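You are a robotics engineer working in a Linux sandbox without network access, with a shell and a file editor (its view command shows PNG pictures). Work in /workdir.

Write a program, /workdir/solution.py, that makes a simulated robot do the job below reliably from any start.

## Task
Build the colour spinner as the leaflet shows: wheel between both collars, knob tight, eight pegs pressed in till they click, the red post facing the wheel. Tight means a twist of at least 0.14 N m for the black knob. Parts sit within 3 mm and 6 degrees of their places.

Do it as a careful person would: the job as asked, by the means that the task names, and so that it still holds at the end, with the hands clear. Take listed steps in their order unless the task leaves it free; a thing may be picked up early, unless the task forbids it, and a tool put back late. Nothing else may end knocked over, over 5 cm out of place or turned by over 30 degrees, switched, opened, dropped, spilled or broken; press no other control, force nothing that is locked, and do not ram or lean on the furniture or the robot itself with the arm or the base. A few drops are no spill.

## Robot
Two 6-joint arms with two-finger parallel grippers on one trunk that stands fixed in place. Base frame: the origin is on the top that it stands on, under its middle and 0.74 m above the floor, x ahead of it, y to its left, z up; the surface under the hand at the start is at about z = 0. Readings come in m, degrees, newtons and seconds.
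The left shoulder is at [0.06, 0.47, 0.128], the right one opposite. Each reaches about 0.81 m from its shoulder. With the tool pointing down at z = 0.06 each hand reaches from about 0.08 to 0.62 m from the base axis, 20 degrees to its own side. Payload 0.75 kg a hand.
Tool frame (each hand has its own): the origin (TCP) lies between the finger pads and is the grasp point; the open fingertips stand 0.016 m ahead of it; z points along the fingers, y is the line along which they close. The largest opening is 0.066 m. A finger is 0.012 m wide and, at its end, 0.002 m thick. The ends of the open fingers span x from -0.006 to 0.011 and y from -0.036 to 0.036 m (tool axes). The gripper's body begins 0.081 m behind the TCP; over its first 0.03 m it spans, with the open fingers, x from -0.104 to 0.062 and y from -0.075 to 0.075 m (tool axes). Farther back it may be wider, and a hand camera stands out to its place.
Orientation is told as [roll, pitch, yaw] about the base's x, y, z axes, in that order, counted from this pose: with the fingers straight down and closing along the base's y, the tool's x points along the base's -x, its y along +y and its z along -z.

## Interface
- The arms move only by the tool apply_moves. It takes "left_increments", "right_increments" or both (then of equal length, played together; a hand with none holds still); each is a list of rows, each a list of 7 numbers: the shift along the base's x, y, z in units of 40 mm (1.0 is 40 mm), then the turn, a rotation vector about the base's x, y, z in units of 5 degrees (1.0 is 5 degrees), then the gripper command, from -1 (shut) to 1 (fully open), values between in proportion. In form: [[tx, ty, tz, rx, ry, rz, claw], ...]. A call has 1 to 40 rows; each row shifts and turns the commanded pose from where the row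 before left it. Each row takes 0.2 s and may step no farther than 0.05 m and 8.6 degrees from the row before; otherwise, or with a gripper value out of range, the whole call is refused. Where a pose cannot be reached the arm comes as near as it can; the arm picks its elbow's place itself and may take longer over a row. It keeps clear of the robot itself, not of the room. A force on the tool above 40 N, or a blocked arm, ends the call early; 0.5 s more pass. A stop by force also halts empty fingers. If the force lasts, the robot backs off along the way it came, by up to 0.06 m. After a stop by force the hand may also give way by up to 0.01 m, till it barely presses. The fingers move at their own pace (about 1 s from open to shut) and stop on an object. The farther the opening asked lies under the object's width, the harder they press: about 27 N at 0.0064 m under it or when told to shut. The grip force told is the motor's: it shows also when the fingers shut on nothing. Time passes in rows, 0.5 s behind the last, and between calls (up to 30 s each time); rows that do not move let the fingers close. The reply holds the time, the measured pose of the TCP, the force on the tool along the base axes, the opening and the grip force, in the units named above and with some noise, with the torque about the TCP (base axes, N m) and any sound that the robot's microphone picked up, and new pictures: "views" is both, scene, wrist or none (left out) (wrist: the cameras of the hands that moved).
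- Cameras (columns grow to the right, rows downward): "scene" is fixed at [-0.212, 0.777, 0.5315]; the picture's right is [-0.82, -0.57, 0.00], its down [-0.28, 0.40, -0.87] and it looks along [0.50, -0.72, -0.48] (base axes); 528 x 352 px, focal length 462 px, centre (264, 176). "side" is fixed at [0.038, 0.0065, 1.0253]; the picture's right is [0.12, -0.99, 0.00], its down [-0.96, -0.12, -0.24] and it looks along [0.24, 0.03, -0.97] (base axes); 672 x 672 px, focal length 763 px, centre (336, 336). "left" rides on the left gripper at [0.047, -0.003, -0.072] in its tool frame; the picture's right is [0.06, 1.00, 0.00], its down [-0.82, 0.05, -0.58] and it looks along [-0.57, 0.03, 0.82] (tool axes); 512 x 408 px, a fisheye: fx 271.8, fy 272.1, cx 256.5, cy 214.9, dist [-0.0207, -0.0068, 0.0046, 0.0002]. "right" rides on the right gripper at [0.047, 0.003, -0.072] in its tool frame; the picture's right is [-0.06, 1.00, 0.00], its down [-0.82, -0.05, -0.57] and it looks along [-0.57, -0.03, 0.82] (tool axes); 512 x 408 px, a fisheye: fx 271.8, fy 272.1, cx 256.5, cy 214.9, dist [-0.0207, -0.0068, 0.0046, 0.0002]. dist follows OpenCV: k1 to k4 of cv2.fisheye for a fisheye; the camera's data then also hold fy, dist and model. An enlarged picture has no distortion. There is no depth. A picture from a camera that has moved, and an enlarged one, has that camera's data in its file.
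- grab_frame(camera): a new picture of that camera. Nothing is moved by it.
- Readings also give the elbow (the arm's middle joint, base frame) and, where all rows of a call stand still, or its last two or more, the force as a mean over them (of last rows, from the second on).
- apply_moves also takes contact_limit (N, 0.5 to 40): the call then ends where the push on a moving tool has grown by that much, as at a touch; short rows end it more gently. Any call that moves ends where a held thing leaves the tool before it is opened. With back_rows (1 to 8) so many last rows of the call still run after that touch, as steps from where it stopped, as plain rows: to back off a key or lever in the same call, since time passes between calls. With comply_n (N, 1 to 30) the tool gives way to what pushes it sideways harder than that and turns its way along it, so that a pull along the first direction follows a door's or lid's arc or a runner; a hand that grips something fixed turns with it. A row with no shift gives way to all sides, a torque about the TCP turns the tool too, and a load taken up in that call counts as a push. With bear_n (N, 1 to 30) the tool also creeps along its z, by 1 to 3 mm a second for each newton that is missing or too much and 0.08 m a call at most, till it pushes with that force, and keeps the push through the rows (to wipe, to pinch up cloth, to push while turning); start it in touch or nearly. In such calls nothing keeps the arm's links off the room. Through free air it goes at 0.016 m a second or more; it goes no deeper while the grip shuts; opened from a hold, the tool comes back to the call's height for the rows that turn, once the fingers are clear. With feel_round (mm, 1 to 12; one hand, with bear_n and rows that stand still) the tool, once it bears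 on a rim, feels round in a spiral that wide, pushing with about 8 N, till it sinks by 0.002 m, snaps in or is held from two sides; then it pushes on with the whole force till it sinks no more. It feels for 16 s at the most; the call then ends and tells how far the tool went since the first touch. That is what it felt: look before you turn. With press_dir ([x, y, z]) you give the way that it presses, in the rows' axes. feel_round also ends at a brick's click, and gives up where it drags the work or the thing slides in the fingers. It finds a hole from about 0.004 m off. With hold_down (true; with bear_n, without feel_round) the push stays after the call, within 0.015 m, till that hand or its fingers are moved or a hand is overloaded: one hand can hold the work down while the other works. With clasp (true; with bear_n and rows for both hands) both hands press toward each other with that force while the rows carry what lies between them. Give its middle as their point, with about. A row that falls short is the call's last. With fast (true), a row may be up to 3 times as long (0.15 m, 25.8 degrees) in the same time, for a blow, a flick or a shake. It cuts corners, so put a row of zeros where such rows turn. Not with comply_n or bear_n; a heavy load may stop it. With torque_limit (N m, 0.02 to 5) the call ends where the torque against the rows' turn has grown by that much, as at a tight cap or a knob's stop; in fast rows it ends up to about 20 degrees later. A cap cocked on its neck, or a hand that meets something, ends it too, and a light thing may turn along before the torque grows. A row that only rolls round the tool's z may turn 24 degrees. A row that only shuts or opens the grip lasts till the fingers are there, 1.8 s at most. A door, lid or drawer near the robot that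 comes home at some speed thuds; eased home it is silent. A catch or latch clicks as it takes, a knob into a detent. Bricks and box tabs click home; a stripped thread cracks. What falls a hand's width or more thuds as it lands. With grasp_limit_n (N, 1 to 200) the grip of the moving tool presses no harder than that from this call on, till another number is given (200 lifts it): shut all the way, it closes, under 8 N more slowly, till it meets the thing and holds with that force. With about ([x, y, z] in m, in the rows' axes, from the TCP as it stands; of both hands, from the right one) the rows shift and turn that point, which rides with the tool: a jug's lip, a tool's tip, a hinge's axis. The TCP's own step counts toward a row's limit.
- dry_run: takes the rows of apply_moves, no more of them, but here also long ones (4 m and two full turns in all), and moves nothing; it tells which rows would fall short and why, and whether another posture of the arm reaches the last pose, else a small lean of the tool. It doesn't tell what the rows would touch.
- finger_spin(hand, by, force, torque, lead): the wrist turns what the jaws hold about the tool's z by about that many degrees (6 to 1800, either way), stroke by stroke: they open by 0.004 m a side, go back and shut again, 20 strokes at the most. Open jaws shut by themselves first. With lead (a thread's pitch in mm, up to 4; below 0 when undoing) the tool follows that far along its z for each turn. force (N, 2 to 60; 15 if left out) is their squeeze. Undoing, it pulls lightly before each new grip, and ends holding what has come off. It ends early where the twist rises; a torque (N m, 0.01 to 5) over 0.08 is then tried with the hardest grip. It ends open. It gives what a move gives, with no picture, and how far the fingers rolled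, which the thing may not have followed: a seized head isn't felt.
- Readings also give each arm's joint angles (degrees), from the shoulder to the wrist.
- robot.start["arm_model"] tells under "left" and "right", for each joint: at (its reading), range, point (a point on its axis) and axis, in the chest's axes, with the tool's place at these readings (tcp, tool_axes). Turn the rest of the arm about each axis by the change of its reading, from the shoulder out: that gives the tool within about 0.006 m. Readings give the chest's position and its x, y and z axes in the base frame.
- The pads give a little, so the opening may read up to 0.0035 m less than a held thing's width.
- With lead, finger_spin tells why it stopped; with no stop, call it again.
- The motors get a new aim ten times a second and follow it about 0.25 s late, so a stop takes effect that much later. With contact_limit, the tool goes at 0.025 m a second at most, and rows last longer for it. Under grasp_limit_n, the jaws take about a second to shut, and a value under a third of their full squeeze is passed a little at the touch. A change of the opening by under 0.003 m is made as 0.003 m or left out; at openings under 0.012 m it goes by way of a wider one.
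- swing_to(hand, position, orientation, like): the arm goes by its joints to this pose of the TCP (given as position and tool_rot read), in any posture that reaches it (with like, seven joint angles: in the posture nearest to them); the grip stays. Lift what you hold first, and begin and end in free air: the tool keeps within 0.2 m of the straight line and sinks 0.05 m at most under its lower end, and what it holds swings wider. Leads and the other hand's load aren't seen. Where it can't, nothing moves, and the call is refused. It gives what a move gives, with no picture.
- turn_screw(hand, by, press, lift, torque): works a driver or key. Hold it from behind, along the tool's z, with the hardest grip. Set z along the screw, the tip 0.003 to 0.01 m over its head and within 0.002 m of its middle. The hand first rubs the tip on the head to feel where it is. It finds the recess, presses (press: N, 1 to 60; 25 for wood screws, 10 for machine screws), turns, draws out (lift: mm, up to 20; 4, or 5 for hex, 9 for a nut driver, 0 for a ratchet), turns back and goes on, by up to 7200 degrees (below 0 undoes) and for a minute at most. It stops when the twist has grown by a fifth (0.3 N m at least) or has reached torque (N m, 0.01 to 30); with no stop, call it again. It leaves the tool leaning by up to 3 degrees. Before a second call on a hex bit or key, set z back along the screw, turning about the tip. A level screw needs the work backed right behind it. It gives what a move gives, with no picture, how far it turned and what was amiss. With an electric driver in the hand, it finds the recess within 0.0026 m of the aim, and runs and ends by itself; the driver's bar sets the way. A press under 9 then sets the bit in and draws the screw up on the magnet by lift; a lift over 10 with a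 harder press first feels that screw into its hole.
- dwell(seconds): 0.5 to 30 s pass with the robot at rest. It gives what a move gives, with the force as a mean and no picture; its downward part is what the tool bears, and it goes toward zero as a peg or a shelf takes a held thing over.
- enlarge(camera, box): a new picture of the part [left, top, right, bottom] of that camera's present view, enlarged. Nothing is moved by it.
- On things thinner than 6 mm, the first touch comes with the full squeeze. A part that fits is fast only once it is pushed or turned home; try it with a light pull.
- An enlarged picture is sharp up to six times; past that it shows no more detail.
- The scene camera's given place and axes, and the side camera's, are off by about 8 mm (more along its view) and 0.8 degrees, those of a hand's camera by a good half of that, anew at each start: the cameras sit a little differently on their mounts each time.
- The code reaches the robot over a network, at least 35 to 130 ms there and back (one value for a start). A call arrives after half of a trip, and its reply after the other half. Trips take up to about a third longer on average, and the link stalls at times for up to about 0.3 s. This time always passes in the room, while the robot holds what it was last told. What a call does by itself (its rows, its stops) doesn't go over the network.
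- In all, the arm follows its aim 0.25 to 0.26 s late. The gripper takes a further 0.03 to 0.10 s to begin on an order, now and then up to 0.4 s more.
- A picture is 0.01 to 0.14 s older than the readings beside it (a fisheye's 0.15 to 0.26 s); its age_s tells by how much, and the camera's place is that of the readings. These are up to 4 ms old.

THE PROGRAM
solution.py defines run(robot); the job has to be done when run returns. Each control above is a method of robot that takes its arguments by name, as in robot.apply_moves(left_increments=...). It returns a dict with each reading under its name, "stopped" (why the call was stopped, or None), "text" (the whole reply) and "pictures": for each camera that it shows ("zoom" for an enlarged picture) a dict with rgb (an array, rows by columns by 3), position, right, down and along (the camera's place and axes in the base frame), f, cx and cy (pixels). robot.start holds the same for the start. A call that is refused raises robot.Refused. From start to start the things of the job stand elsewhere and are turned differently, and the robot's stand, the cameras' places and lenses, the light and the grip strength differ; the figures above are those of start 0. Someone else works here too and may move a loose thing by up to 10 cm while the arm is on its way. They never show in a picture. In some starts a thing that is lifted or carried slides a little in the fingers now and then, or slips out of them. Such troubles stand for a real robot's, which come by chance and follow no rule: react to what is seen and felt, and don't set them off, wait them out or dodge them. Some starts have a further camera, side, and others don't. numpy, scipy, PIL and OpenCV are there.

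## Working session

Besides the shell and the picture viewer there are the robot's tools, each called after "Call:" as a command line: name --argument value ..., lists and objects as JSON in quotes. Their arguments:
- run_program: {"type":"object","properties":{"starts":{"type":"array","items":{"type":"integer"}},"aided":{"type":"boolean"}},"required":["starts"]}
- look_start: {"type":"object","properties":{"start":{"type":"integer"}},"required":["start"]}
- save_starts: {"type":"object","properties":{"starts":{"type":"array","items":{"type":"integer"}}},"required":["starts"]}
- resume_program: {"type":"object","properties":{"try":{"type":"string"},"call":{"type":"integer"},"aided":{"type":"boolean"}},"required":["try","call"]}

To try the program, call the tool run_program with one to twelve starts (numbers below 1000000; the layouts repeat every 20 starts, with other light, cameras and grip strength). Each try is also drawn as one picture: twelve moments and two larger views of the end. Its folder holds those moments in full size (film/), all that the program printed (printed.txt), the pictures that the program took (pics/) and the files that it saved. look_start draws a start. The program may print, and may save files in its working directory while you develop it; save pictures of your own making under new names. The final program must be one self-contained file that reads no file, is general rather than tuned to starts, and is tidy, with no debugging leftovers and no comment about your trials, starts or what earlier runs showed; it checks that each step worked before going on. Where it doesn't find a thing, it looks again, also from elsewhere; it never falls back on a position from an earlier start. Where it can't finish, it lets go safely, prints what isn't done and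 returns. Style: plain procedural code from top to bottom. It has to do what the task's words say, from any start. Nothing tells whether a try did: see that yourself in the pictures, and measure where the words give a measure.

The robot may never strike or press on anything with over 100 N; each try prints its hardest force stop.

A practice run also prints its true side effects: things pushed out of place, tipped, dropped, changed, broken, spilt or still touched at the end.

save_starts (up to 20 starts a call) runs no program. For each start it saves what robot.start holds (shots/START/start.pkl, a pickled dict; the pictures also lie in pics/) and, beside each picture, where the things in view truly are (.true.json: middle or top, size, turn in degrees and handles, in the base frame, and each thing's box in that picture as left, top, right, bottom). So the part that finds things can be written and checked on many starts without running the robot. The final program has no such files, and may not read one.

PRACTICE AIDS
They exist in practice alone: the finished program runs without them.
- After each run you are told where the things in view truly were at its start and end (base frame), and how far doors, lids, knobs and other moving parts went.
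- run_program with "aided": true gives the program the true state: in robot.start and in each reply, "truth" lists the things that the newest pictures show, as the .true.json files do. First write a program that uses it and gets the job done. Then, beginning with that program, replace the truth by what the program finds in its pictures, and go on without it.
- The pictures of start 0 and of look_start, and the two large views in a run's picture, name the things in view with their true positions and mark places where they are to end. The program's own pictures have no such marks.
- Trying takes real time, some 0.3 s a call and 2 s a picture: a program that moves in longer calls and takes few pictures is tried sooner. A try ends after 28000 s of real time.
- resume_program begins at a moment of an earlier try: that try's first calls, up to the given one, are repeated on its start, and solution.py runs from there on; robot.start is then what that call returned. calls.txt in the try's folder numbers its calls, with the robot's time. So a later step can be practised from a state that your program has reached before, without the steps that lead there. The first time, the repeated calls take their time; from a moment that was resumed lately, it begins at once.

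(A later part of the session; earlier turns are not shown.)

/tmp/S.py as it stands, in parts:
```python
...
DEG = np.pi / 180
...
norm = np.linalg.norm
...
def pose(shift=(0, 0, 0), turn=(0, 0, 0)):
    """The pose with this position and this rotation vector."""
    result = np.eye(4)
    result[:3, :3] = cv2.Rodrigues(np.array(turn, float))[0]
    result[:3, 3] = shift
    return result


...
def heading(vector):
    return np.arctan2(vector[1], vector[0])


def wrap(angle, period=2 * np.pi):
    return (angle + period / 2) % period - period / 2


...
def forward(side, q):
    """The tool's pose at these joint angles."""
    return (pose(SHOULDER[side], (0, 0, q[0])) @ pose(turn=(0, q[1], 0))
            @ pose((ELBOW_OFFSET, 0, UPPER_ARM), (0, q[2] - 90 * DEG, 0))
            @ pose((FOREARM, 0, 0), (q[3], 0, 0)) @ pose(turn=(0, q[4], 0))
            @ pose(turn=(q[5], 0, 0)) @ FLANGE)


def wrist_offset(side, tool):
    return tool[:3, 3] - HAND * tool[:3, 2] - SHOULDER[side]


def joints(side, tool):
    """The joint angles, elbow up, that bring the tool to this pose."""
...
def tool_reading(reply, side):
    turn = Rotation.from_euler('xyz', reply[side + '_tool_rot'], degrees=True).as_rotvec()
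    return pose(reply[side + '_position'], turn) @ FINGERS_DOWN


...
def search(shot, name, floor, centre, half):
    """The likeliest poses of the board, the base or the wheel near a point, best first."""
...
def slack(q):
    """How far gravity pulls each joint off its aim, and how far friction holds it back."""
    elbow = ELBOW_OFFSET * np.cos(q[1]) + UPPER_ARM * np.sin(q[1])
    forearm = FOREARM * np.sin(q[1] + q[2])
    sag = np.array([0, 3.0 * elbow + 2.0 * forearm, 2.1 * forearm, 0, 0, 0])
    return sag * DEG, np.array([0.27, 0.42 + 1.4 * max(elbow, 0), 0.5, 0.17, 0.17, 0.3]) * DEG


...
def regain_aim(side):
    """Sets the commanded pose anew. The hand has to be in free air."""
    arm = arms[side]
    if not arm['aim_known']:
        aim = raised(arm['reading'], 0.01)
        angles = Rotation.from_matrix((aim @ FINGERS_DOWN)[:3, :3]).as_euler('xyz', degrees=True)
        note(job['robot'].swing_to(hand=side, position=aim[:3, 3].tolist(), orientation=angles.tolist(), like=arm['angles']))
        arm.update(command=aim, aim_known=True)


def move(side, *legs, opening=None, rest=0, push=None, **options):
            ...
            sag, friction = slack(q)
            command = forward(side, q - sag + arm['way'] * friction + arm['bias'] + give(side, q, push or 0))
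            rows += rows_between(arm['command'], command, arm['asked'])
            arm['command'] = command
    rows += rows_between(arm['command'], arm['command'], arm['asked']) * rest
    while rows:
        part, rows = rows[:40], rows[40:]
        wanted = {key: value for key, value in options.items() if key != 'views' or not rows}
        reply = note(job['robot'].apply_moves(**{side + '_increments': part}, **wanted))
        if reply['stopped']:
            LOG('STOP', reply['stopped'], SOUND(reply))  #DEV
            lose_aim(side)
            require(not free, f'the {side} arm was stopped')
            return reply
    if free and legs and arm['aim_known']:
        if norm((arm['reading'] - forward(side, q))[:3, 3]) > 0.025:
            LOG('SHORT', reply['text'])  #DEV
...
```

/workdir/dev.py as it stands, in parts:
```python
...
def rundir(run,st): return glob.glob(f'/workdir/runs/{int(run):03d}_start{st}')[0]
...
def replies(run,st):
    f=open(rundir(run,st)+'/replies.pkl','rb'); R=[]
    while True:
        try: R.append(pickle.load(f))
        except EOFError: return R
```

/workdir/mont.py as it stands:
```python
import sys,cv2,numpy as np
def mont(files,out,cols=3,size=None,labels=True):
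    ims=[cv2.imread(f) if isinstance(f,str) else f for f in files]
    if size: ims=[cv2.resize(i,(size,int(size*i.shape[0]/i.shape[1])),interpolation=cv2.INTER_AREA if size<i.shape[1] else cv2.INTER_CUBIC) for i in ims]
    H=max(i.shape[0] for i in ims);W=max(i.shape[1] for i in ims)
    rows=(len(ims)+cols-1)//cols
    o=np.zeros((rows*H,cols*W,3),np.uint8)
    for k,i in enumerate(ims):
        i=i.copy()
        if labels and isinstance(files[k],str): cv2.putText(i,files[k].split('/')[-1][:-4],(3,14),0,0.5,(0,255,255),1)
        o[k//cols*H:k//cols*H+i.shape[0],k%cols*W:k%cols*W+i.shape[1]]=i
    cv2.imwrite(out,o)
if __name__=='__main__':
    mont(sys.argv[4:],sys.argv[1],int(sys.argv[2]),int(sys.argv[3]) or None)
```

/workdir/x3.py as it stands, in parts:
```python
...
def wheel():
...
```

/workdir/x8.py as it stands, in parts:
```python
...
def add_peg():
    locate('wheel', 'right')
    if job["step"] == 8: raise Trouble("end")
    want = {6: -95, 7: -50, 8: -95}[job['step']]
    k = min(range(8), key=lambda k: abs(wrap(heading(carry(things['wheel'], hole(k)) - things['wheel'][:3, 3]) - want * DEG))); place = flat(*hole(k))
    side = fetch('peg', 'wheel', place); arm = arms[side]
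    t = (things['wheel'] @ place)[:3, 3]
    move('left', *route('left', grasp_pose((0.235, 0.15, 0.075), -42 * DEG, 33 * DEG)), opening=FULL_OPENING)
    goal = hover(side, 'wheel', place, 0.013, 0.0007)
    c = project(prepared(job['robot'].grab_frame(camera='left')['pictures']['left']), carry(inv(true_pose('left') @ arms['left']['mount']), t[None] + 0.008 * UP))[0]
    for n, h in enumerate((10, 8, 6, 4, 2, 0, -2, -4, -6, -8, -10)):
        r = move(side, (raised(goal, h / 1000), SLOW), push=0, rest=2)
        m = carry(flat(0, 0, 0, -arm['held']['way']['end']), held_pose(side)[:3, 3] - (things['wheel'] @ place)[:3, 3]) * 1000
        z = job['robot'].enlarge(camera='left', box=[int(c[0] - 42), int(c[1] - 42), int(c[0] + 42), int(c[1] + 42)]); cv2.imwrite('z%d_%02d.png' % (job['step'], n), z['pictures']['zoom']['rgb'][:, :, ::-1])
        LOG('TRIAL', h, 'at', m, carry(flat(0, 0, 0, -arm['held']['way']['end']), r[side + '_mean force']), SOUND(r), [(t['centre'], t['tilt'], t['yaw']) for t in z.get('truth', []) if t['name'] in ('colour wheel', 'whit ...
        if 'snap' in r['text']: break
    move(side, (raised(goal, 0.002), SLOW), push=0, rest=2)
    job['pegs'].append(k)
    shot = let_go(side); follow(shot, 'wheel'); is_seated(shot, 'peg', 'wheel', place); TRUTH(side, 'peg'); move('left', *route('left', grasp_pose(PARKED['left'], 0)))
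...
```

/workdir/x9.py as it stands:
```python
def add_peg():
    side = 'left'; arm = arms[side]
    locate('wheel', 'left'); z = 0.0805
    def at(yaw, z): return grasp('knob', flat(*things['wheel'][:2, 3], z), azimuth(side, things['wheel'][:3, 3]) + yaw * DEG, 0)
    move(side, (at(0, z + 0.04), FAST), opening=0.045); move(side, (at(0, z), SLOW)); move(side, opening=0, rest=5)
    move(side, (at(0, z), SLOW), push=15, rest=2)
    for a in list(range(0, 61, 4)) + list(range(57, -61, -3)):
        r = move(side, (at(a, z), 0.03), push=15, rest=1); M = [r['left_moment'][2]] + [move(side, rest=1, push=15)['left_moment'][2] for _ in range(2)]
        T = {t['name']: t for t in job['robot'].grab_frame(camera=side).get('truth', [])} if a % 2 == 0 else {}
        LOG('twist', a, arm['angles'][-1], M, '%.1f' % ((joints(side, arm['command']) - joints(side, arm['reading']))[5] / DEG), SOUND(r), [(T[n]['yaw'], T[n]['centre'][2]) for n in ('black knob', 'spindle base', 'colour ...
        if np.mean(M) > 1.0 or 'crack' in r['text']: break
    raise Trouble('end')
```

View /workdir/v/a.png

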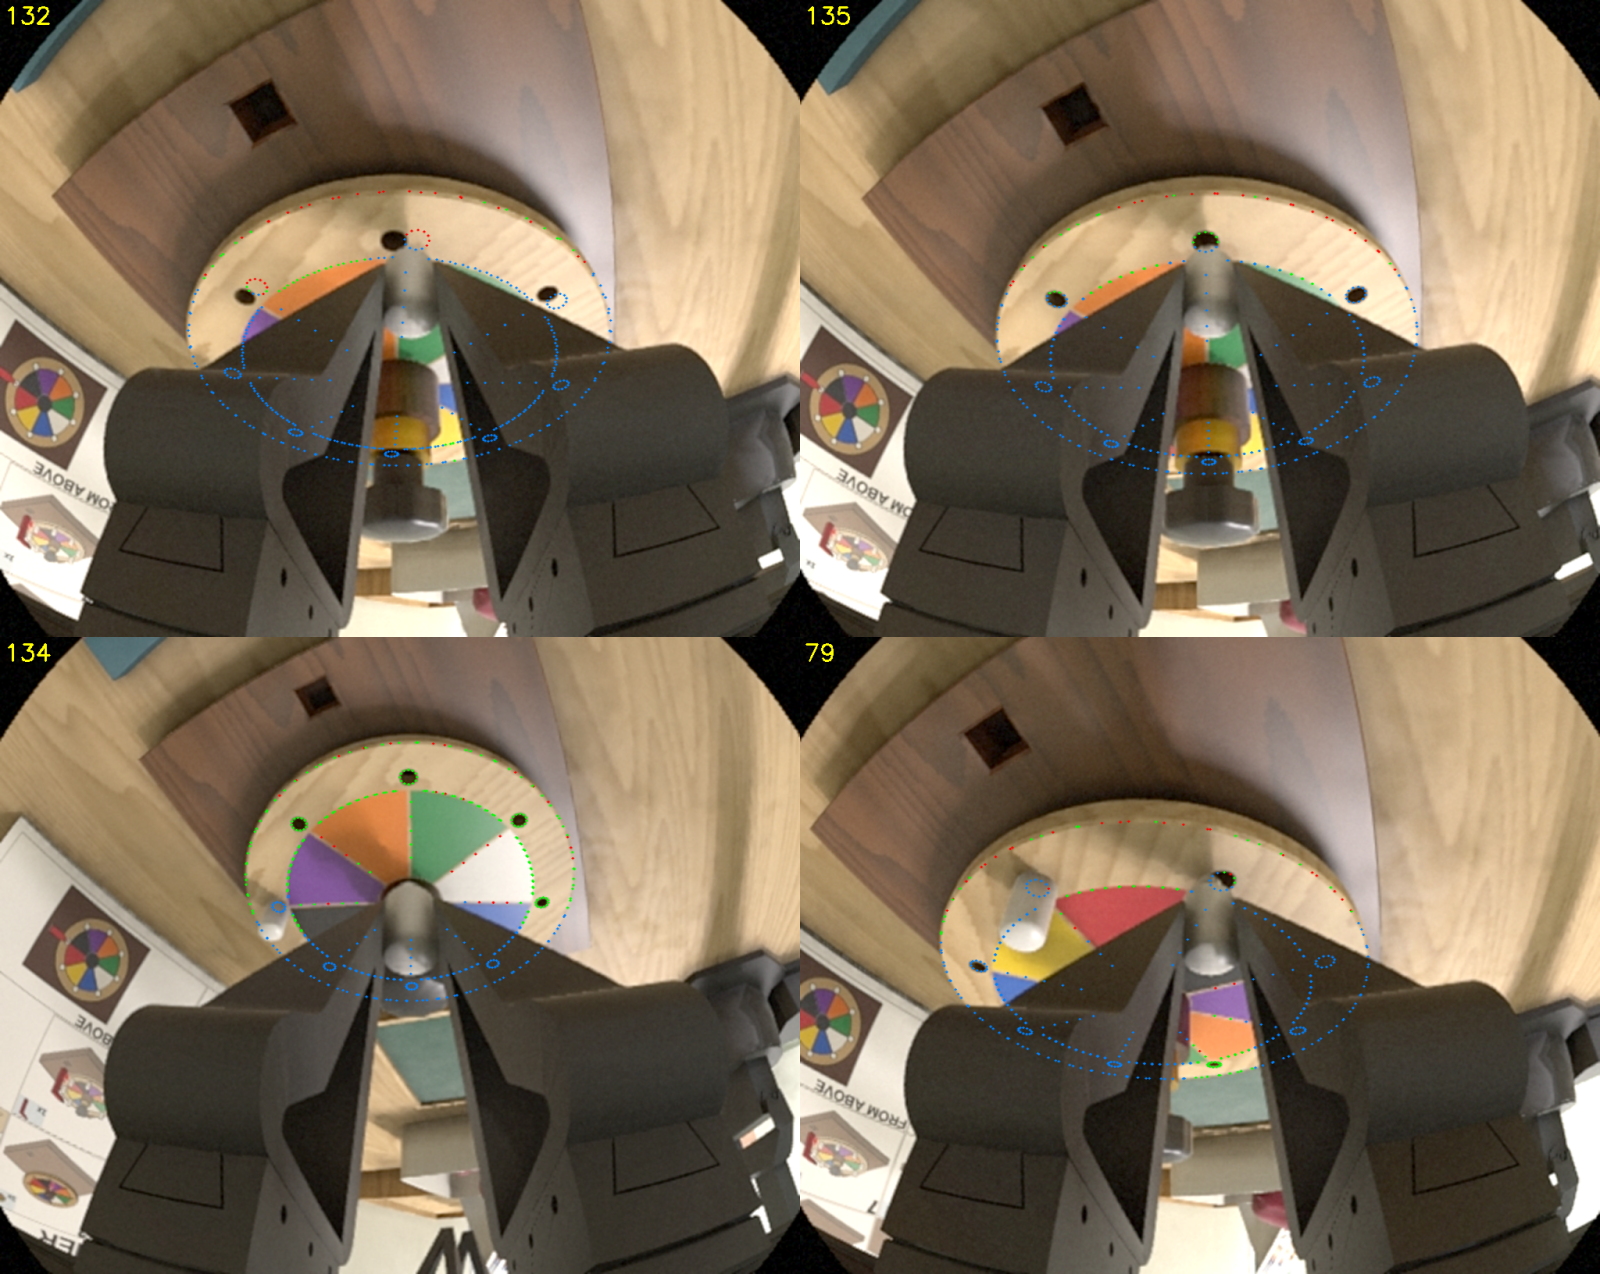

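```bash
cd /workdir; awk '/CHECK 7/,/CHECK 8/' runs/020_start9/log.txt | grep -E "SHOT|held|see wheel|hover|PRESS 5" | cut -c1-150 | sed -n 8,75p
```

```text
SHOT 79 right
   held peg 0.94 [-0.6 -0.   0.3] [0.1 0.5 0. ] in tool [ 6.9 -0.1 20.2] world [378.7  80.1 123.4] [-0.1 -0.5]
see wheel 0.93 154 [-0.3 -0.5 -0.1] [-0.1 -0.  -0. ] at [327.7 127.1  35.8] -42.2 err [ 0.2  0.  -0.3 -2.2  1.  -1.5]
SHOT 80 right
   held peg 0.82 [-0.2 -0.   0.3] [ 0.1  1.1 -0. ] in tool [ 6.9 -0.1 19.9] world [377.9  79.8  57. ] [0.8 1. ]
see wheel 0.81 56 [-0.2 -0.5  0.3] [-0.1  0.1  0. ] at [327.2 126.8  35.9] -42.2 err [ 0.2  0.  -0.3 -2.2  1.  -1.5]
   hover miss [-0.7 -0.5 -4.4]
SHOT 81 right
   held peg 0.79 [ 0.1 -0.1 -0. ] [-0.   0.1 -0. ] in tool [ 6.9 -0.2 19.9] world [378.2  79.4  56. ] [0.2 0.7]
see wheel 0.80 47 [0.1 0.3 0. ] [-0.1  0.1 -0.2] at [327.5 127.   36. ] -42.4 err [ 0.2  0.  -0.3 -2.2  1.  -1.5]
   hover miss [-0.6 -0.9 -5.3]
SHOT 82 right
   held peg 0.73 [ 0.1  0.1 -0.1] [0. 0. 0.] in tool [ 6.8 -0.1 20. ] world [378.3  80.   59.3] [0.2 0.2]
see wheel 0.82 59 [-0.  -0.1  0.3] [-0.   0.   0.2] at [327.4 127.   36.1] -42.2 err [ 0.2  0.  -0.3 -2.2  1.  -1.5]
   hover miss [-0.6 -0.5 -2.3]
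  PRESS 5 [ 0.9 -1.4  5.9] [-0.4  1.2  6.4] False
SHOT 83 right
   held peg 0.87 [ 0.6  0.  -0.2] [ 0.  -1.4  0. ] in tool [ 6.4 -0.1 20.4] world [379.2  81.3  64.7] [-0.7 -1.4]
see wheel 0.88 72 [-0.3 -0.3  0.1] [ 0.  -0.1 -2.1] at [327.  127.   36.2] -44.2 err [ 0.2  0.  -0.3 -2.2  1.  -1.5]
   hover miss [2.6 2.7 3. ]
SHOT 84 right
   held peg 0.91 [-0.1 -0.   0.1] [ 0.1 -0.7 -0. ] in tool [ 6.4 -0.1 20.3] world [376.5  78.2  62.4] [-0.2 -0.7]
see wheel 0.89 74 [ 0.2 -0.2 -0. ] [ 0.  -0.1 -0. ] at [327.  126.7  36.2] -44.3 err [ 0.2  0.  -0.3 -2.2  1.  -1.5]
   hover miss [-0.1 -0.1  0.7]
  PRESS 5 [ 1.3 -0.2  4. ] [-1.6 -2.4  4. ] False
SHOT 85 right
   held peg 0.88 [ 0.4 -0.1 -0.1] [ 0.  -1.1 -0. ] in tool [ 6.1 -0.2 20.5] world [378.1  78.8  61.5] [-0.8 -0.9]
see wheel 0.86 68 [0.3 0.2 0. ] [-0. -0.  0.] at [327.4 126.6  36.2] -44.2 err [ 0.2  0.  -0.3 -2.2  1.  -1.5]
   hover miss [ 1.   0.6 -0.3]
SHOT 86 right
   held peg 0.88 [-0.1  0.   0.1] [ 0.1 -0.4 -0. ] in tool [ 6.1 -0.2 20.4] world [377.4  77.7  62.5] [-0.1 -0.3]
see wheel 0.86 71 [0.1 0.1 0. ] [-0. -0. -0.] at [327.4 126.6  36.2] -44.2 err [ 0.2  0.  -0.3 -2.2  1.  -1.5]
   hover miss [ 0.3 -0.5  0.7]
  PRESS 5 [ 0.5 -1.3  5.6] [-1.  -1.2  8.6] False
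SHOT 87 right
   held peg 0.87 [-0.5  0.1  0.2] [-0.   0.9  0. ] in tool [ 6.5 -0.1 20. ] world [376.5  77.4  59.5] [0.4 1. ]
see wheel 0.83 57 [-0.2 -0.5  0.1] [-0.1  0.   2.6] at [327.  126.4  36.3] -41.6 err [ 0.2  0.  -0.3 -2.2  1.  -1.5]
   hover miss [-2.3 -3.  -2.3]
SHOT 88 right
   held peg 0.84 [ 0.4 -0.1 -0.1] [ 0.1 -0.9 -0. ] in tool [ 6.2 -0.2 20.3] world [379.2  81.3  62.6] [-0.5 -0.8]
see wheel 0.86 68 [-0.2  0.1 -0. ] [ 0. -0. -0.] at [326.9 126.5  36.2] -41.6 err [ 0.2  0.  -0.3 -2.2  1.  -1.5]
   hover miss [0.5 0.8 0.8]
  PRESS 5 [ 1.7 -0.9  5.8] [-2.5 -3.8  5.5] False
SHOT 89 right
   held peg 0.84 [-0.2  0.1  0.1] [0.1 0.9 0. ] in tool [ 6.4 -0.1 20.1] world [378.7  79.6  60.6] [0.7 0.8]
see wheel 0.84 58 [-0.1 -0.  -0. ] [0.  0.  1.6] at [326.8 126.6  36.2] -40.0 err [ 0.2  0.  -0.3 -2.2  1.  -1.5]
   hover miss [-1.2 -2.4 -1.3]
SHOT 90 right
   held peg 0.75 [ 0.1  0.  -0. ] [ 0.1 -0.3 -0. ] in tool [ 6.3 -0.1 20.2] world [379.9  81.9  59.9] [ 0.2 -0.1]
see wheel 0.83 60 [ 0.2 -0.1 -0. ] [-0.  0. -0.] at [326.9 126.4  36.2] -40.1 err [ 0.2  0.  -0.3 -2.2  1.  -1.5]
   hover miss [-0.   0.  -1.9]
  PRESS 5 [ 0.1 -1.1  5.8] [0.8 0.  7.7] False
SHOT 91 right
see wheel 0.99 138 [ 0.1  0.5 -0.2] [ 0.  -0.1  1.7] at [327.3 126.8  36.1] -38.4 err [ 0.2  0.  -0.3 -2.2  1.  -1.5]
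SHOT 92 right
   held peg 0.97 [ 0.1  0.  -0.2] [-0.1 -0.5 -0. ] in tool [ 6.4 -0.1 20.4] world [383.   82.4 121.8] [-0.8 -1.3]
see wheel 0.92 147 [-0.4  0.1 -0. ] [ 0.1 -0.1 -0. ] at [327.1 127.1  36.1] -38.4 err [ 0.2  0.1 -0.3 -2.2  1.  -1.5]
SHOT 93 right
   held peg 0.91 [-0.1 -0.   0.3] [ 0.1 -0.3  0. ] in tool [ 6.4 -0.1 20.1] world [380.2  85.4  60.8] [-0.1 -0.3]
see wheel 0.87 65 [ 0.3 -0.4  0. ] [-0.   0.1 -0. ] at [327.1 126.6  36.1] -38.4 err [ 0.2  0.1 -0.3 -2.2  1.  -1.5]
   hover miss [-1.2  1.9 -0.9]
SHOT 94 right
   held peg 0.78 [-0.  0. -0.] [ 0.1  0.4 -0. ] in tool [ 6.4 -0.  20.1] world [381.6  83.6  59.8] [0.5 0.2]
see wheel 0.83 58 [-0.   0.   0.1] [-0.1  0.   0. ] at [327.1 126.6  36.2] -38.4 err [ 0.2  0.1 -0.3 -2.2  1.  -1.5]
   hover miss [ 0.1  0.  -2. ]
  PRESS 5 [-0.7 -2.6  6.1] [3.8 5.  4. ] False
SHOT 95 right
   held peg 0.69 [ 0.2 -0.  -0. ] [-0.  -0.5 -0. ] in tool [ 6.3 -0.  20.2] world [381.7  82.9  62. ] [-0.1 -0.3]
```

```bash
cd /workdir; cat > t25.py <<'E'
from dev import *
import re
run,st=sys.argv[1:3]
R=replies(run,st)
pics=[r for r in R if r[2].get('views') and 'truth' in r[4]]
log=open(rundir(run,st)+'/log.txt').read().split('SHOT ')[1:]
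print(len(pics),len(log))
out=[]
for r,l in zip(pics,log):
    n,side=l.split()[:2]
    m=re.search(r'held peg.*world \[(.*?)\]',l); w=re.search(r'see wheel.* at \[(.*?)\] (\S+)',l); h=re.search(r'hover miss \[(.*?)\]',l)
    if not(m and w and h): continue
    P=np.array(m[1].split(),float); W=np.array(w[1].split(),float); yaw=float(w[2])
    T=r[4]['truth']; tw=[t for t in T if t['name']=='colour wheel']
    tp=min([t for t in T if 'white peg' in t['name']],key=lambda t:norm(np.array(t['centre'])*1000-P-[0,0,6]))
    if not tw: continue
    tw=tw[0]; TP=np.array(tp['centre'])*1000-[0,0,6]; TW=np.array(tw['centre'])*1000-[0,0,16]
    e=P-W; t=TP-TW
    out.append((int(n),side[0],norm(e[:2])-norm(t[:2]),wrap(heading(e)-yaw*DEG-heading(t)+tw['yaw']*DEG,45*DEG)*69,e[2]-t[2],heading(e)/DEG,norm(t[:2]),tp['tilt']))
import itertools
g=[];last=None
for o in out:
    if last and (o[0]-last[0]>3 or o[1]!=last[1]):
        A=np.array([x[2:] for x in g]); print(g[0][0],g[-1][0],g[0][1],len(g),'radial,tang,z,ang,R,tilt',A.mean(0),'sd',A.std(0)[:3]); g=[]
    g.append(o); last=o
A=np.array([x[2:] for x in g]); print(g[0][0],g[-1][0],g[0][1],len(g),'radial,tang,z,ang,R,tilt',A.mean(0),'sd',A.std(0)[:3])
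E
python3 t25.py 20 9; python3 t25.py 20 0
```

```text
203 201
59 61 r 3 radial,tang,z,ang,R,tilt [  1.21  -0.84   0.5  -89.26  68.37   0.67] sd [0.24 0.15 0.29]
68 73 r 6 radial,tang,z,ang,R,tilt [   0.68   -0.33    0.42 -134.9    69.07    0.67] sd [0.18 0.43 0.24]
80 136 r 49 radial,tang,z,ang,R,tilt [ -0.01   0.18   0.27 -77.49  69.26   0.82] sd [0.36 0.55 0.36]
145 156 r 12 radial,tang,z,ang,R,tilt [   0.      0.07    0.39 -108.95   69.64    1.75] sd [0.67 0.47 0.61]
163 166 r 4 radial,tang,z,ang,R,tilt [  0.37  -0.24   0.7  -65.71  68.33   1.  ] sd [0.35 0.4  0.19]
174 199 l 24 radial,tang,z,ang,R,tilt [   0.12    0.62   -0.09 -149.08   69.08    0.33] sd [0.37 0.58 0.39]
141 141
58 71 r 14 radial,tang,z,ang,R,tilt [  1.42   0.72   0.51 -88.78  68.16   0.64] sd [0.32 0.46 0.33]
78 92 r 13 radial,tang,z,ang,R,tilt [   1.53    0.21    1.43 -127.93   68.34    0.69] sd [0.47 0.23 0.38]
99 100 r 2 radial,tang,z,ang,R,tilt [   0.28    0.35    0.75 -163.42   68.96    1.  ] sd [0.06 0.23 0.15]
109 131 r 21 radial,tang,z,ang,R,tilt [  0.61   0.1    0.06 -91.12  69.03   2.  ] sd [0.78 0.42 0.45]
```

```bash
cd /workdir; cat > t26.py <<'E'
from dev import *
run,st=sys.argv[1:3]
R=replies(run,st)
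for n,name,k,A,r in R:
    if name=='apply_moves' and k.get('views') and 175<n<380 and n%3==0:
        cmd=A['right'][0]; rd=tool_reading(r,'right'); q=joints('right',rd)
        print(n,r['clock'],'span %.3f %.3f'%(norm(wrist_offset('right',rd)),norm(wrist_offset('right',cmd))),q/DEG,'lead',(joints('right',cmd)-q+slack(q)[0])/DEG,A['right'][2], (cmd-rd)[:3,3]*1000)
E
python3 t26.py 20 0 | cut -c1-220
```

```text
177 486.4 span 0.297 0.301 [ 67.86  -4.84 132.5  -27.04  46.6   77.39] lead [-0.86 -0.14 -0.39 -0.18 -0.77 -0.59] [-1. -1. -1.  1.  1. -1.] [6.98 5.89 8.39]
180 497.6 span 0.561 0.565 [ 58.6   43.05  55.71  25.82  68.81 -60.67] lead [-0.62  1.44 -1.44  0.48  0.24 -0.53] [-1.  1. -1.  1. -1. -1.] [ 8.37  4.13 11.96]
186 507.7 span 0.564 0.567 [ 58.16  43.43  54.28  26.1   69.75 -60.77] lead [-0.51  1.49 -1.21  0.34  0.29 -0.36] [-1.  1. -1.  1. -1. -1.] [6.92 3.29 9.86]
192 517.8 span 0.563 0.567 [ 58.31  43.36  54.72  25.83  69.67 -60.76] lead [-0.51  1.37 -1.38  0.34  0.41 -0.24] [-1.  1. -1.  1. -1. -1.] [ 7.06  3.64 11.99]
195 525.0 span 0.565 0.570 [ 58.05  44.02  53.36  25.86  70.95 -60.51] lead [-0.5   1.56 -1.74  0.21  0.2  -0.2 ] [-1.  1. -1.  1. -1. -1.] [ 8.34  4.86 12.13]
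201 535.1 span 0.566 0.571 [ 57.81  44.12  52.98  25.89  70.54 -60.74] lead [-0.55  1.74 -1.81  0.41  0.55 -0.33] [-1.  1. -1.  1. -1. -1.] [ 7.66  4.08 10.78]
207 545.4 span 0.567 0.572 [ 57.64  44.37  52.73  25.94  70.65 -60.99] lead [-0.74  2.18 -2.65  0.43  1.23 -0.31] [-1.  1. -1.  1. -1. -1.] [ 9.35  3.79 10.91]
216 566.0 span 0.319 0.323 [ 54.77  -1.44 127.75 -14.02  42.13  46.94] lead [-0.66  0.94 -0.35 -0.59 -0.1   0.17] [-1.  1.  1. -1. -1.  1.] [7.29 1.3  2.86]
219 573.6 span 0.322 0.329 [ 54.72  -1.3  126.92 -14.53  42.87  47.44] lead [-0.72 -0.24 -0.87  0.13 -0.1  -0.65] [-1. -1. -1.  1.  1. -1.] [ 8.76  5.41 12.43]
222 583.4 span 0.554 0.557 [69.42 40.57 59.15  4.1  62.87 -2.33] lead [-0.84  1.04 -0.98  0.5   0.51 -0.94] [-1.  1.  1.  1. -1. -1.] [ 8.55  2.42 12.49]
231 597.9 span 0.557 0.561 [69.48 40.89 57.34  4.41 64.58 -2.49] lead [-0.73  1.36 -0.87  0.16  0.4  -0.74] [-1.  1.  1.  1. -1. -1.] [8.33 1.95 8.53]
252 632.3 span 0.559 0.564 [68.13 41.29 56.68  5.41 66.08 -4.1 ] lead [-0.88  2.05 -2.03  0.25  0.89 -0.99] [-1.  1.  1.  1. -1. -1.] [10.42  3.61  8.05]
261 647.5 span 0.558 0.562 [68.02 41.54 56.91  4.98 65.69 -2.9 ] lead [-0.77  1.76 -1.42  0.11  0.47 -0.9 ] [-1.  1.  1.  1. -1. -1.] [9.59 3.11 7.66]
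270 662.6 span 0.508 0.514 [47.89 15.15 77.41  4.93 90.5  47.26] lead [-0.42  0.71 -1.52  0.01  0.4  -0.12] [-1. -1.  1.  1.  1.  1.] [ 6.38  2.42 13.26]
276 681.5 span 0.560 0.564 [72.22 43.03 56.28  4.43 58.1  -2.98] lead [-0.91  1.94 -1.75  0.26  0.72 -0.82] [-1.  1.  1.  1. -1. -1.] [10.69  3.61  7.97]
285 695.5 span 0.561 0.565 [69.89 30.57 55.61  0.25 77.43  9.73] lead [-0.67  0.41 -1.57 -0.17  0.56 -0.16] [-1. -1.  1. -1.  1.  1.] [ 7.87  0.74 21.05]
294 742.3 span 0.561 0.567 [70.6  30.65 55.4   0.37 77.51 10.29] lead [-0.22  1.89 -2.18 -0.04  0.28 -0.94] [ 1.  1. -1.  1.  1. -1.] [ 4.82  6.65 10.63]
297 752.9 span 0.369 0.374 [ 55.88  11.93 116.26   4.56  34.77  -3.1 ] lead [-0.81  1.4  -0.73  0.1  -0.02 -0.56] [-1.  1.  1.  1. -1. -1.] [8.87 2.77 2.26]
300 761.6 span 0.577 0.581 [63.86 40.08 47.02  4.42 74.97 -2.9 ] lead [-0.34  2.03 -2.4   0.17  0.69 -0.79] [ 1. -1.  1.  1. -1. -1.] [ 5.74  4.88 10.99]
303 769.6 span 0.562 0.567 [63.99 42.6  55.13  3.91 65.07 -2.43] lead [-0.91  1.94 -1.83  0.39  0.67 -0.94] [-1.  1.  1.  1. -1. -1.] [10.65  2.71  8.42]
309 779.5 span 0.560 0.563 [63.83 41.88 56.08  4.07 63.54 -2.55] lead [-0.81  1.72 -0.94  0.32 -0.11 -0.92] [-1.  1.  1.  1. -1. -1.] [9.71 2.32 5.96]
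318 793.9 span 0.560 0.564 [63.61 41.98 55.86  4.22 64.38 -2.77] lead [-0.77  1.87 -1.33  0.31  0.08 -0.88] [-1.  1.  1.  1. -1. -1.] [9.63 3.24 6.56]
321 801.1 span 0.559 0.563 [63.47 41.58 56.59  4.8  63.48 -3.03] lead [-0.68  2.01 -1.44  0.01  0.3  -0.82] [-1.  1.  1.  1. -1. -1.] [9.44 2.92 5.5 ]
333 818.6 span 0.558 0.563 [63.65 41.33 56.98  4.59 63.43 -2.96] lead [-0.81  2.26 -1.94  0.14  0.47 -0.83] [-1.  1.  1.  1. -1. -1.] [10.85  3.61  5.73]
345 838.8 span 0.557 0.561 [67.87 40.53 57.71  4.77 65.89 -2.85] lead [-0.74  1.99 -1.3  -0.12  0.14 -0.87] [-1.  1.  1.  1. -1. -1.] [10.1   3.38  4.73]
354 853.5 span 0.563 0.567 [67.97 42.04 54.62  4.17 69.36 -2.66] lead [-0.87  2.06 -1.38  0.09  0.04 -1.06] [-1.  1.  1.  1. -1. -1.] [10.88  3.5   4.62]
357 860.9 span 0.569 0.574 [67.75 43.71 51.49  3.98 72.55 -3.  ] lead [-0.88  2.39 -2.24  0.11  0.73 -0.83] [-1.  1.  1.  1. -1. -1.] [11.03  3.85  5.82]
369 881.7 span 0.578 0.583 [67.47 46.54 46.07  4.22 77.75 -2.8 ] lead [-0.85  2.59 -2.63 -0.11  0.92 -0.81] [-1.  1.  1.  1. -1. -1.] [11.42  3.6   5.92]
372 887.4 span 0.562 0.567 [70.03 30.98 54.98  0.25 77.63 10.06] lead [-0.2   0.81 -2.09 -0.37  0.6  -0.56] [ 1. -1.  1. -1. -1.  1.] [ 4.86  3.76 20.38]
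378 901.5 span 0.593 0.598 [67.3  45.8  34.7   4.21 88.69 -2.75] lead [-0.82  3.2  -4.59  0.21  1.81 -1.02] [-1. -1.  1.  1. -1. -1.] [10.    3.64 10.1 ]
```

```bash
cd /workdir; cat > t26.py <<'E'
from dev import *
run,st,side=sys.argv[1:4]
R=replies(run,st)
last=None
for n,name,k,A,r in R:
    if n>int(sys.argv[4]): break
    if name=='swing_to': print(n,'swing',k['hand'],k['position'],'->',r[k['hand']+'_position'])
    if name=='apply_moves' and (k.get('views') and side in r['text'].split('pic')[-1] or k.get('bear_n')):
        cmd=A[side][0]; rd=tool_reading(r,side); q=joints(side,rd); sag,fr=slack(q)
        if last is not None and norm(cmd-last)<1e-6: continue
        last=cmd
        exp=forward(side,q-sag+A[side][2]*fr)
        print(n,r['clock'],'bear' if k.get('bear_n') else '',A[side][1],'span %.3f'%(norm(wrist_offset(side,rd))),'q1 %.0f'%(q[0]/DEG),'res',(joints(side,cmd)-q+sag-A[side][2]*fr)/DEG,A[side][2].astype(int), (wrist_offset(side,cmd)-wrist_offset(side,exp))*1000)
E
python3 t26.py 20 0 right 225 | cut -c1-200
```

```text
1 swing left [0.3398, 0.0939, 0.2245] -> [0.3387, 0.0953, 0.2159]
2 swing right [0.3356, -0.2489, 0.2838] -> [0.3349, -0.2498, 0.2773]
3 3.4  True span 0.542 q1 47 res [-0.13  0.19  0.08  0.09 -0.08  0.18] [ 1  1 -1  1  1  1] [ 1.55  0.37 -1.74]
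4 6.1  True span 0.461 q1 57 res [ 0.05 -0.03  0.15 -0.12 -0.09  0.04] [ 1 -1  1 -1 -1  1] [-0.38 -0.01 -0.61]
5 10.2  True span 0.424 q1 52 res [-0.09 -0.06 -0.   -0.08  0.05 -0.19] [-1 -1  1  1 -1 -1] [ 0.26 -0.53  0.4 ]
13 35.8  True span 0.544 q1 71 res [-0.44  0.08 -0.26  0.25  0.1  -0.45] [ 1  1 -1 -1  1  1] [ 3.64 -0.92  0.7 ]
14 39.9  True span 0.507 q1 48 res [-0.07 -0.17 -0.16  0.04  0.01 -0.3 ] [-1 -1  1  1  1  1] [-0.13 -0.95  2.14]
15 44.1  True span 0.388 q1 61 res [-0.09 -0.16 -0.11  0.04  0.23 -0.27] [-1  1  1 -1 -1  1] [ 0.54 -0.2   1.54]
16 46.5  True span 0.386 q1 61 res [-0.14 -0.09 -0.02 -0.38 -0.11 -0.02] [-1  1  1 -1 -1  1] [ 0.78 -0.48  0.7 ]
18 51.3  True span 0.393 q1 62 res [-0.24 -0.24  0.36 -0.24 -0.31 -0.18] [-1 -1 -1  1  1 -1] [ 0.64 -2.06 -0.  ]
19 56.1  True span 0.576 q1 67 res [-0.27 -0.45  0.8   0.29 -0.63 -0.3 ] [ 1  1  1  1 -1 -1] [ 1.79 -2.3   0.1 ]
20 58.5  True span 0.569 q1 67 res [-0.08 -0.34  0.1  -0.11 -0.33 -0.14] [-1  1  1  1 -1 -1] [ 0.35 -1.23  2.69]
21 60.9  True span 0.569 q1 67 res [-0.08 -0.33  0.16 -0.33 -0.49  0.32] [-1  1  1  1 -1 -1] [ 0.26 -1.21  2.35]
22 63.4  True span 0.570 q1 67 res [-0.19 -0.5   0.38 -0.13 -0.48 -0.  ] [-1  1  1  1 -1 -1] [ 1.09 -2.13  2.76]
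24 71.9 bear True span 0.560 q1 67 res [-0.22 -0.05 -1.45  0.26  1.34 -0.32] [-1  1  1  1 -1 -1] [2.26 0.06 8.05]
26 80.6 bear False span 0.548 q1 67 res [-0.14  0.   -1.37 -0.17  2.91  0.25] [-1  1  1 -1 -1  1] [2.03 1.28 6.89]
29 swing right [0.3096, 0.1421, 0.1201] -> [0.3077, 0.139, 0.1071]
30 87.3  True span 0.545 q1 69 res [ 0.06 -0.05 -0.32 -0.01 -0.01 -0.08] [ 1 -1  1 -1  1  1] [-0.57 -0.14  2.09]
32 93.5  True span 0.433 q1 24 res [-0.03  0.06 -0.05  0.06 -0.3  -0.01] [-1 -1  1  1  1 -1] [ 0.36 -0.02 -0.1 ]
40 114.9  True span 0.484 q1 73 res [-0.31 -0.05  0.15 -0.05  0.12 -0.19] [ 1  1 -1  1 -1 -1] [ 2.1  -0.97 -0.4 ]
48 132.4  True span 0.433 q1 24 res [-0.08  0.4  -0.16 -0.06 -0.08  0.04] [-1  1 -1  1  1 -1] [ 2.04  0.4  -1.54]
51 139.9  True span 0.560 q1 70 res [-0.26  0.45 -0.66 -0.12  0.02 -0.38] [ 1  1 -1  1  1 -1] [ 2.72  0.85 -0.49]
52 143.0  True span 0.509 q1 48 res [ 0.25 -0.01 -0.07 -0.18 -0.16  0.15] [-1 -1  1  1  1  1] [-1.45  1.25  0.47]
53 147.0  True span 0.399 q1 63 res [ 0.1   0.02 -0.28 -0.23  0.27 -0.  ] [-1  1  1 -1 -1  1] [-0.21  1.11  1.04]
54 149.4  True span 0.397 q1 63 res [ 0.14  0.09 -0.13 -0.58  0.26  0.54] [-1  1  1 -1 -1  1] [-0.57  0.92 -0.11]
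56 154.2  True span 0.405 q1 63 res [ 0.05 -0.1   0.26 -0.35 -0.64  0.12] [-1 -1 -1  1  1 -1] [-0.75 -0.64 -0.49]
57 158.4  True span 0.577 q1 67 res [ 0.02  0.26 -0.45 -0.22 -0.14  0.24] [ 1  1  1  1 -1 -1] [ 0.13  0.82 -0.16]
58 160.7  True span 0.573 q1 67 res [-0.13  0.1  -0.12  0.15 -0.4  -0.15] [-1  1  1  1 -1 -1] [ 1.28 -0.22 -0.31]
59 163.1  True span 0.573 q1 67 res [-0.1  -0.06 -0.05  0.07 -0.61 -0.16] [-1  1  1  1 -1 -1] [ 0.82 -0.52  0.84]
64 171.6  True span 0.560 q1 70 res [-0.27  0.17 -0.59  0.19 -0.24 -0.34] [ 1 -1  1 -1  1  1] [ 2.38 -0.36  1.63]
66 177.8  True span 0.434 q1 24 res [-0.13  0.1  -0.11 -0.13 -0.27 -0.35] [-1 -1  1  1  1 -1] [ 0.81 -0.45 -0.05]
68 182.6  True span 0.508 q1 48 res [-0.06  0.23 -0.09  0.05 -0.05  0.08] [ 1  1 -1 -1  1  1] [ 1.02  0.52 -1.25]
69 186.9  True span 0.354 q1 44 res [-0.06  0.15  0.08 -0.23 -0.4   0.14] [-1  1  1 -1 -1  1] [ 0.32 -0.18 -1.21]
70 190.6  True span 0.344 q1 45 res [-0.03  0.1  -0.05 -0.44 -0.3   0.42] [-1  1  1 -1 -1  1] [ 0.37  0.11 -0.35]
72 195.3  True span 0.355 q1 45 res [-0.03 -0.05  0.44 -0.04 -0.68 -0.15] [-1 -1 -1  1  1 -1] [-0.85 -1.07 -1.66]
73 199.7  True span 0.575 q1 68 res [-0.28  1.23 -0.75  0.11  0.19 -0.19] [ 1 -1  1  1 -1 -1] [ 4.07  3.13 -7.5 ]
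74 202.9  True span 0.561 q1 67 res [-0.13 -0.09  0.33 -0.01 -0.35  0.16] [-1  1  1  1 -1 -1] [ 0.98 -0.9  -0.86]
79 214.4  True span 0.431 q1 24 res [ 0.04  0.54 -0.67  0.26 -0.09 -0.27] [-1 -1  1 -1  1  1] [2.6  1.42 0.33]
169 swing left [0.303, 0.1495, 0.1772] -> [0.3005, 0.1528, 0.1697]
172 471.4  True span 0.558 q1 70 res [-0.35  1.12 -1.68 -0.13  0.26 -0.32] [ 1  1 -1  1  1 -1] [ 4.27  2.97 -0.98]
173 474.5  True span 0.508 q1 48 res [-0.18  0.47 -0.91  0.04 -0.1  -0.41] [-1 -1  1  1  1  1] [2.55 0.8  1.25]
174 478.9  True span 0.292 q1 68 res [-0.31  0.63 -0.63 -0.31 -0.07 -0.2 ] [-1  1  1 -1 -1  1] [ 2.65  2.52 -0.37]
175 481.7  True span 0.284 q1 68 res [-0.23  0.28 -0.4  -0.56 -0.19 -0.19] [-1  1  1 -1 -1  1] [1.73 1.33 0.14]
177 486.4  True span 0.297 q1 68 res [-0.59  0.33  0.11 -0.35 -0.94 -0.29] [-1 -1 -1  1  1 -1] [ 2.77 -0.71 -2.04]
178 492.0  True span 0.579 q1 59 res [-0.34  1.75 -1.11  0.19  0.21 -0.19] [-1 -1  1  1 -1 -1] [  5.93   3.53 -10.61]
179 495.2  True span 0.560 q1 59 res [-0.32  1.   -1.28  0.32  0.74 -0.24] [-1  1 -1  1 -1 -1] [ 4.37  1.21 -2.82]
180 497.6  True span 0.561 q1 59 res [-0.35  0.67 -0.94  0.31  0.41 -0.23] [-1  1 -1  1 -1 -1] [ 4.06  0.14 -1.46]
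185 505.3  True span 0.561 q1 59 res [-0.32  0.63 -0.9   0.14  0.42  0.  ] [-1  1 -1  1 -1 -1] [ 3.68  0.22 -1.3 ]
186 507.7  True span 0.564 q1 58 res [-0.24  0.72 -0.71  0.17  0.46 -0.06] [-1  1 -1  1 -1 -1] [ 3.1   0.67 -3.16]
187 510.1  True span 0.565 q1 58 res [-0.26  0.22 -0.1   0.25 -0.02 -0.35] [-1  1 -1  1 -1 -1] [ 2.43 -0.79 -1.6 ]
192 517.8  True span 0.563 q1 58 res [-0.24  0.6  -0.88  0.17  0.58  0.06] [-1  1 -1  1 -1 -1] [ 3.01  0.51 -1.15]
193 520.2  True span 0.563 q1 58 res [-0.33  0.95 -1.56  0.05  1.09  0.22] [-1  1 -1  1 -1 -1] [ 4.44  1.06 -0.94]
194 522.6  True span 0.564 q1 58 res [-0.31  0.95 -1.5   0.08  0.67  0.08] [-1  1 -1  1 -1 -1] [ 4.2   1.13 -1.25]
195 525.0  True span 0.565 q1 58 res [-0.23  0.79 -1.24  0.04  0.37  0.1 ] [-1  1 -1  1 -1 -1] [ 3.28  1.05 -1.14]
200 532.7  True span 0.565 q1 58 res [-0.27  0.78 -1.24  0.14  0.5   0.05] [-1  1 -1  1 -1 -1] [ 3.58  0.84 -1.06]
201 535.1  True span 0.566 q1 58 res [-0.28  0.97 -1.31  0.24  0.72 -0.03] [-1  1 -1  1 -1 -1] [ 3.96  1.16 -2.51]
206 543.0  True span 0.566 q1 58 res [-0.42  1.08 -1.52  0.27  1.01 -0.14] [-1  1 -1  1 -1 -1] [ 5.24  0.79 -2.44]
207 545.4  True span 0.567 q1 58 res [-0.47  1.4  -2.15  0.26  1.4  -0.01] [-1  1 -1  1 -1 -1] [ 6.26  1.39 -2.3 ]
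208 547.8  True span 0.568 q1 57 res [-0.41  0.77 -1.32  0.4   0.48 -0.24] [-1  1 -1  1 -1 -1] [ 4.74 -0.05 -0.58]
214 558.7  True span 0.563 q1 70 res [-0.55  0.35 -1.06  0.32  0.38 -0.76] [ 1 -1  1 -1 -1  1] [ 4.87 -0.7   2.51]
215 561.8  True span 0.510 q1 48 res [-0.11  0.31 -0.85 -0.34  0.24 -0.54] [-1 -1  1  1  1  1] [1.62 0.55 2.16]
216 566.0  True span 0.319 q1 55 res [-0.39  0.44 -0.85 -0.42  0.07 -0.13] [-1  1  1 -1 -1  1] [3.72 1.73 1.31]
217 568.8  True span 0.310 q1 55 res [-0.25  0.35 -0.72 -0.34  0.21 -0.19] [-1  1  1 -1 -1  1] [2.87 1.76 1.03]
219 573.6  True span 0.322 q1 55 res [-0.45  0.25 -0.37 -0.04 -0.27 -0.35] [-1 -1 -1  1  1 -1] [ 2.89 -0.02  0.32]
220 577.8  True span 0.575 q1 69 res [-0.56  1.64 -1.51  0.24  0.5  -0.5 ] [ 1 -1  1  1 -1 -1] [ 6.87  3.57 -7.31]
221 581.0  True span 0.558 q1 69 res [-0.42  0.41 -1.27 -0.03  0.64 -0.07] [-1  1  1  1 -1 -1] [4.38 0.34 2.77]
222 583.4  True span 0.554 q1 69 res [-0.57  0.28 -1.48  0.33  0.68 -0.64] [-1  1  1  1 -1 -1] [ 5.6  -0.17  5.07]
223 585.8  True span 0.559 q1 70 res [-0.39  0.22 -1.14  0.05  0.46 -0.39] [-1  1  1  1 -1 -1] [ 3.87 -0.08  3.9 ]
```

```bash
cd /workdir; cat > solution.py <<'E'
import numpy as np
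np.set_printoptions(precision=1,suppress=True)
def run(robot):
    def go(rows):
        r=robot.apply_moves(right_increments=[list(x)+[1] for x in rows]); return np.r_[np.array(r['right_position'])*1000,r['right_tool_rot']]
    def probe():
        return go([[-.25,-.25,.25,0,0,0]]*2+[[.125,.125,-.125,0,0,0]]*4+[[0]*6]*2)
    out=[]
    p0=probe(); out.append(('probe',probe()-p0))
    for k in range(3): go([[.004,0,0,0,0,0]]*40)
    p=probe(); out.append(('tiny 19.2',p-p0)); p0=p
    rng=np.random.default_rng(0)
    for name,amp,rot in (('random small',.1,0),('random big',.6,0),('random rot',.3,.6)):
        for rep in range(2):
            for k in range(2):
                a=np.c_[rng.uniform(-amp,amp,(20,3)),rng.uniform(-rot,rot,(20,3))]
                a[1::2,:3]=-a[::2,:3]+rng.uniform(-.02,.02,(10,3))
                b=-a[::-1].copy()
                d=rng.uniform(-.02,.02,(20,3)); b[:,:3]+=d-d.mean(0)
                go(np.r_[a,b].tolist())
            p=probe(); out.append((name,p-p0)); p0=p
    for k in range(12): go([[0]*6])
    p=probe(); out.append(('calls',p-p0)); p0=p
    for o in out: print(*o)
E
```

```text
(no output)
```

Call:
run_program --starts '[0]' --aided true

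```text
start 0: the program ran to its end; ended at 159 s after 37 calls; force stops 0; side effects: none; picture: runs/021_start0/film.png
truly, at the start (base frame, m): spindle base middle [0.295, 0.139, 0.046], turned -93.0 degrees; brass collar middle [0.34, -0.103, 0.02], turned -90.0 degrees; colour wheel middle [0.321, 0.407, 0.022], turned -99.0 degrees; brass collar middle [0.34, -0.157, 0.02], turned -90.0 degrees; red marker post middle [0.358, -0.046, 0.045], turned -180.0 degrees; black knob middle [0.352, -0.219, 0.028], turned -45.0 degrees; white peg middle [0.28, -0.065, 0.02], turned -90.0 degrees; white peg middle [0.28, -0.11, 0.02], turned -90.0 degrees; white peg middle [0.28, -0.155, 0.02], turned -90.0 degrees; white peg middle [0.28, -0.2, 0.02], turned -90.0 degrees; white peg middle [0.232, -0.065, 0.02], turned -90.0 degrees; white peg middle [0.232, -0.11, 0.02], turned -90.0 degrees; white peg middle [0.232, -0.155, 0.02], turned -90.0 degrees; white peg middle [0.232, -0.2, 0.02], turned -90.0 degrees; peg board middle [0.29, -0.133, 0.007], turned -90.0 degrees; colour spinner leaflet middle [0.586, 0.203, 0.133], turned -84.0 degrees
truly, at the end (base frame, m): spindle base middle [0.295, 0.139, 0.046], turned -93.0 degrees; brass collar middle [0.34, -0.103, 0.02], turned -90.0 degrees; colour wheel middle [0.321, 0.407, 0.022], turned -99.0 degrees; brass collar middle [0.34, -0.157, 0.02], turned -90.0 degrees; red marker post middle [0.358, -0.046, 0.045], turned -180.0 degrees; black knob middle [0.352, -0.219, 0.028], turned -45.0 degrees; white peg middle [0.28, -0.065, 0.02], turned -90.0 degrees; white peg middle [0.28, -0.11, 0.02], turned -90.0 degrees; white peg middle [0.28, -0.155, 0.02], turned -90.0 degrees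; white peg middle [0.28, -0.2, 0.02], turned -90.0 degrees; white peg middle [0.232, -0.065, 0.02], turned -90.0 degrees; white peg middle [0.232, -0.11, 0.02], turned -90.0 degrees; white peg middle [0.232, -0.155, 0.02], turned -90.0 degrees; white peg middle [0.232, -0.2, 0.02], turned -90.0 degrees; colour spinner leaflet middle [0.586, 0.203, 0.133], turned -84.0 degrees; peg board middle [0.29, -0.133, 0.007], turned -90.0 degrees
probe [ 0.7  0.3 -0.9  0.   0.   0. ]
tiny 19.2 [25.5 -0.5 -1.6  0.   0.1  0. ]
random small [ 0.4  0.8  0.3  0.1 -0.1 -0.1]
random small [-0.2  0.4  0.7  0.   0.   0.1]
random big [ 0.3  0.3  0.  -0.1  0.1  0. ]
random big [-0.6 -0.2 -0.5  0.   0.   0. ]
random rot [-1.7  0.9  0.9 -0.1 -0.1 -0.1]
random rot [ 0.1 -2.1 -0.5  0.1  0.   0. ]
calls [-0.8  0.2  0.6  0.   0.   0. ]
```

```bash
cd /workdir; cat > solution.py <<'E'
import numpy as np
np.set_printoptions(precision=3,suppress=True,linewidth=200)
def run(robot):
    def go(L,R):
        r=robot.apply_moves(left_increments=[list(x)+[1] for x in L],right_increments=[list(x)+[1] for x in R]); return np.array([np.r_[np.array(r[s+'_position'])*1000,r[s+'_tool_rot']] for s in ('left','right')])
    def probe():
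        rows=[[-.25,-.25,.25,0,0,0]]*2+[[.125,.125,-.125,0,0,0]]*4+[[0]*6]*2
        return go(rows,rows)
    probe(); p0=probe()
    for L,R in (([.001,.002,-.003,0,0,0],[-.001,-.002,.003,0,0,0]),([-.004,.006,.007,0,0,0],[.004,-.006,-.007,0,0,0]),([0,0,0,.004,.006,.013],[0,0,0,-.009,-.016,-.025]),([0]*6,[0]*6)):
        for k in range(4): go([L]*40,[R]*40)
        p=probe(); d=(p-p0)/160; p0=p
        for a,b in zip((L,R),d): print(np.array(a)*[40,40,40,5,5,5],b)
E
```

```text
(no output)
```

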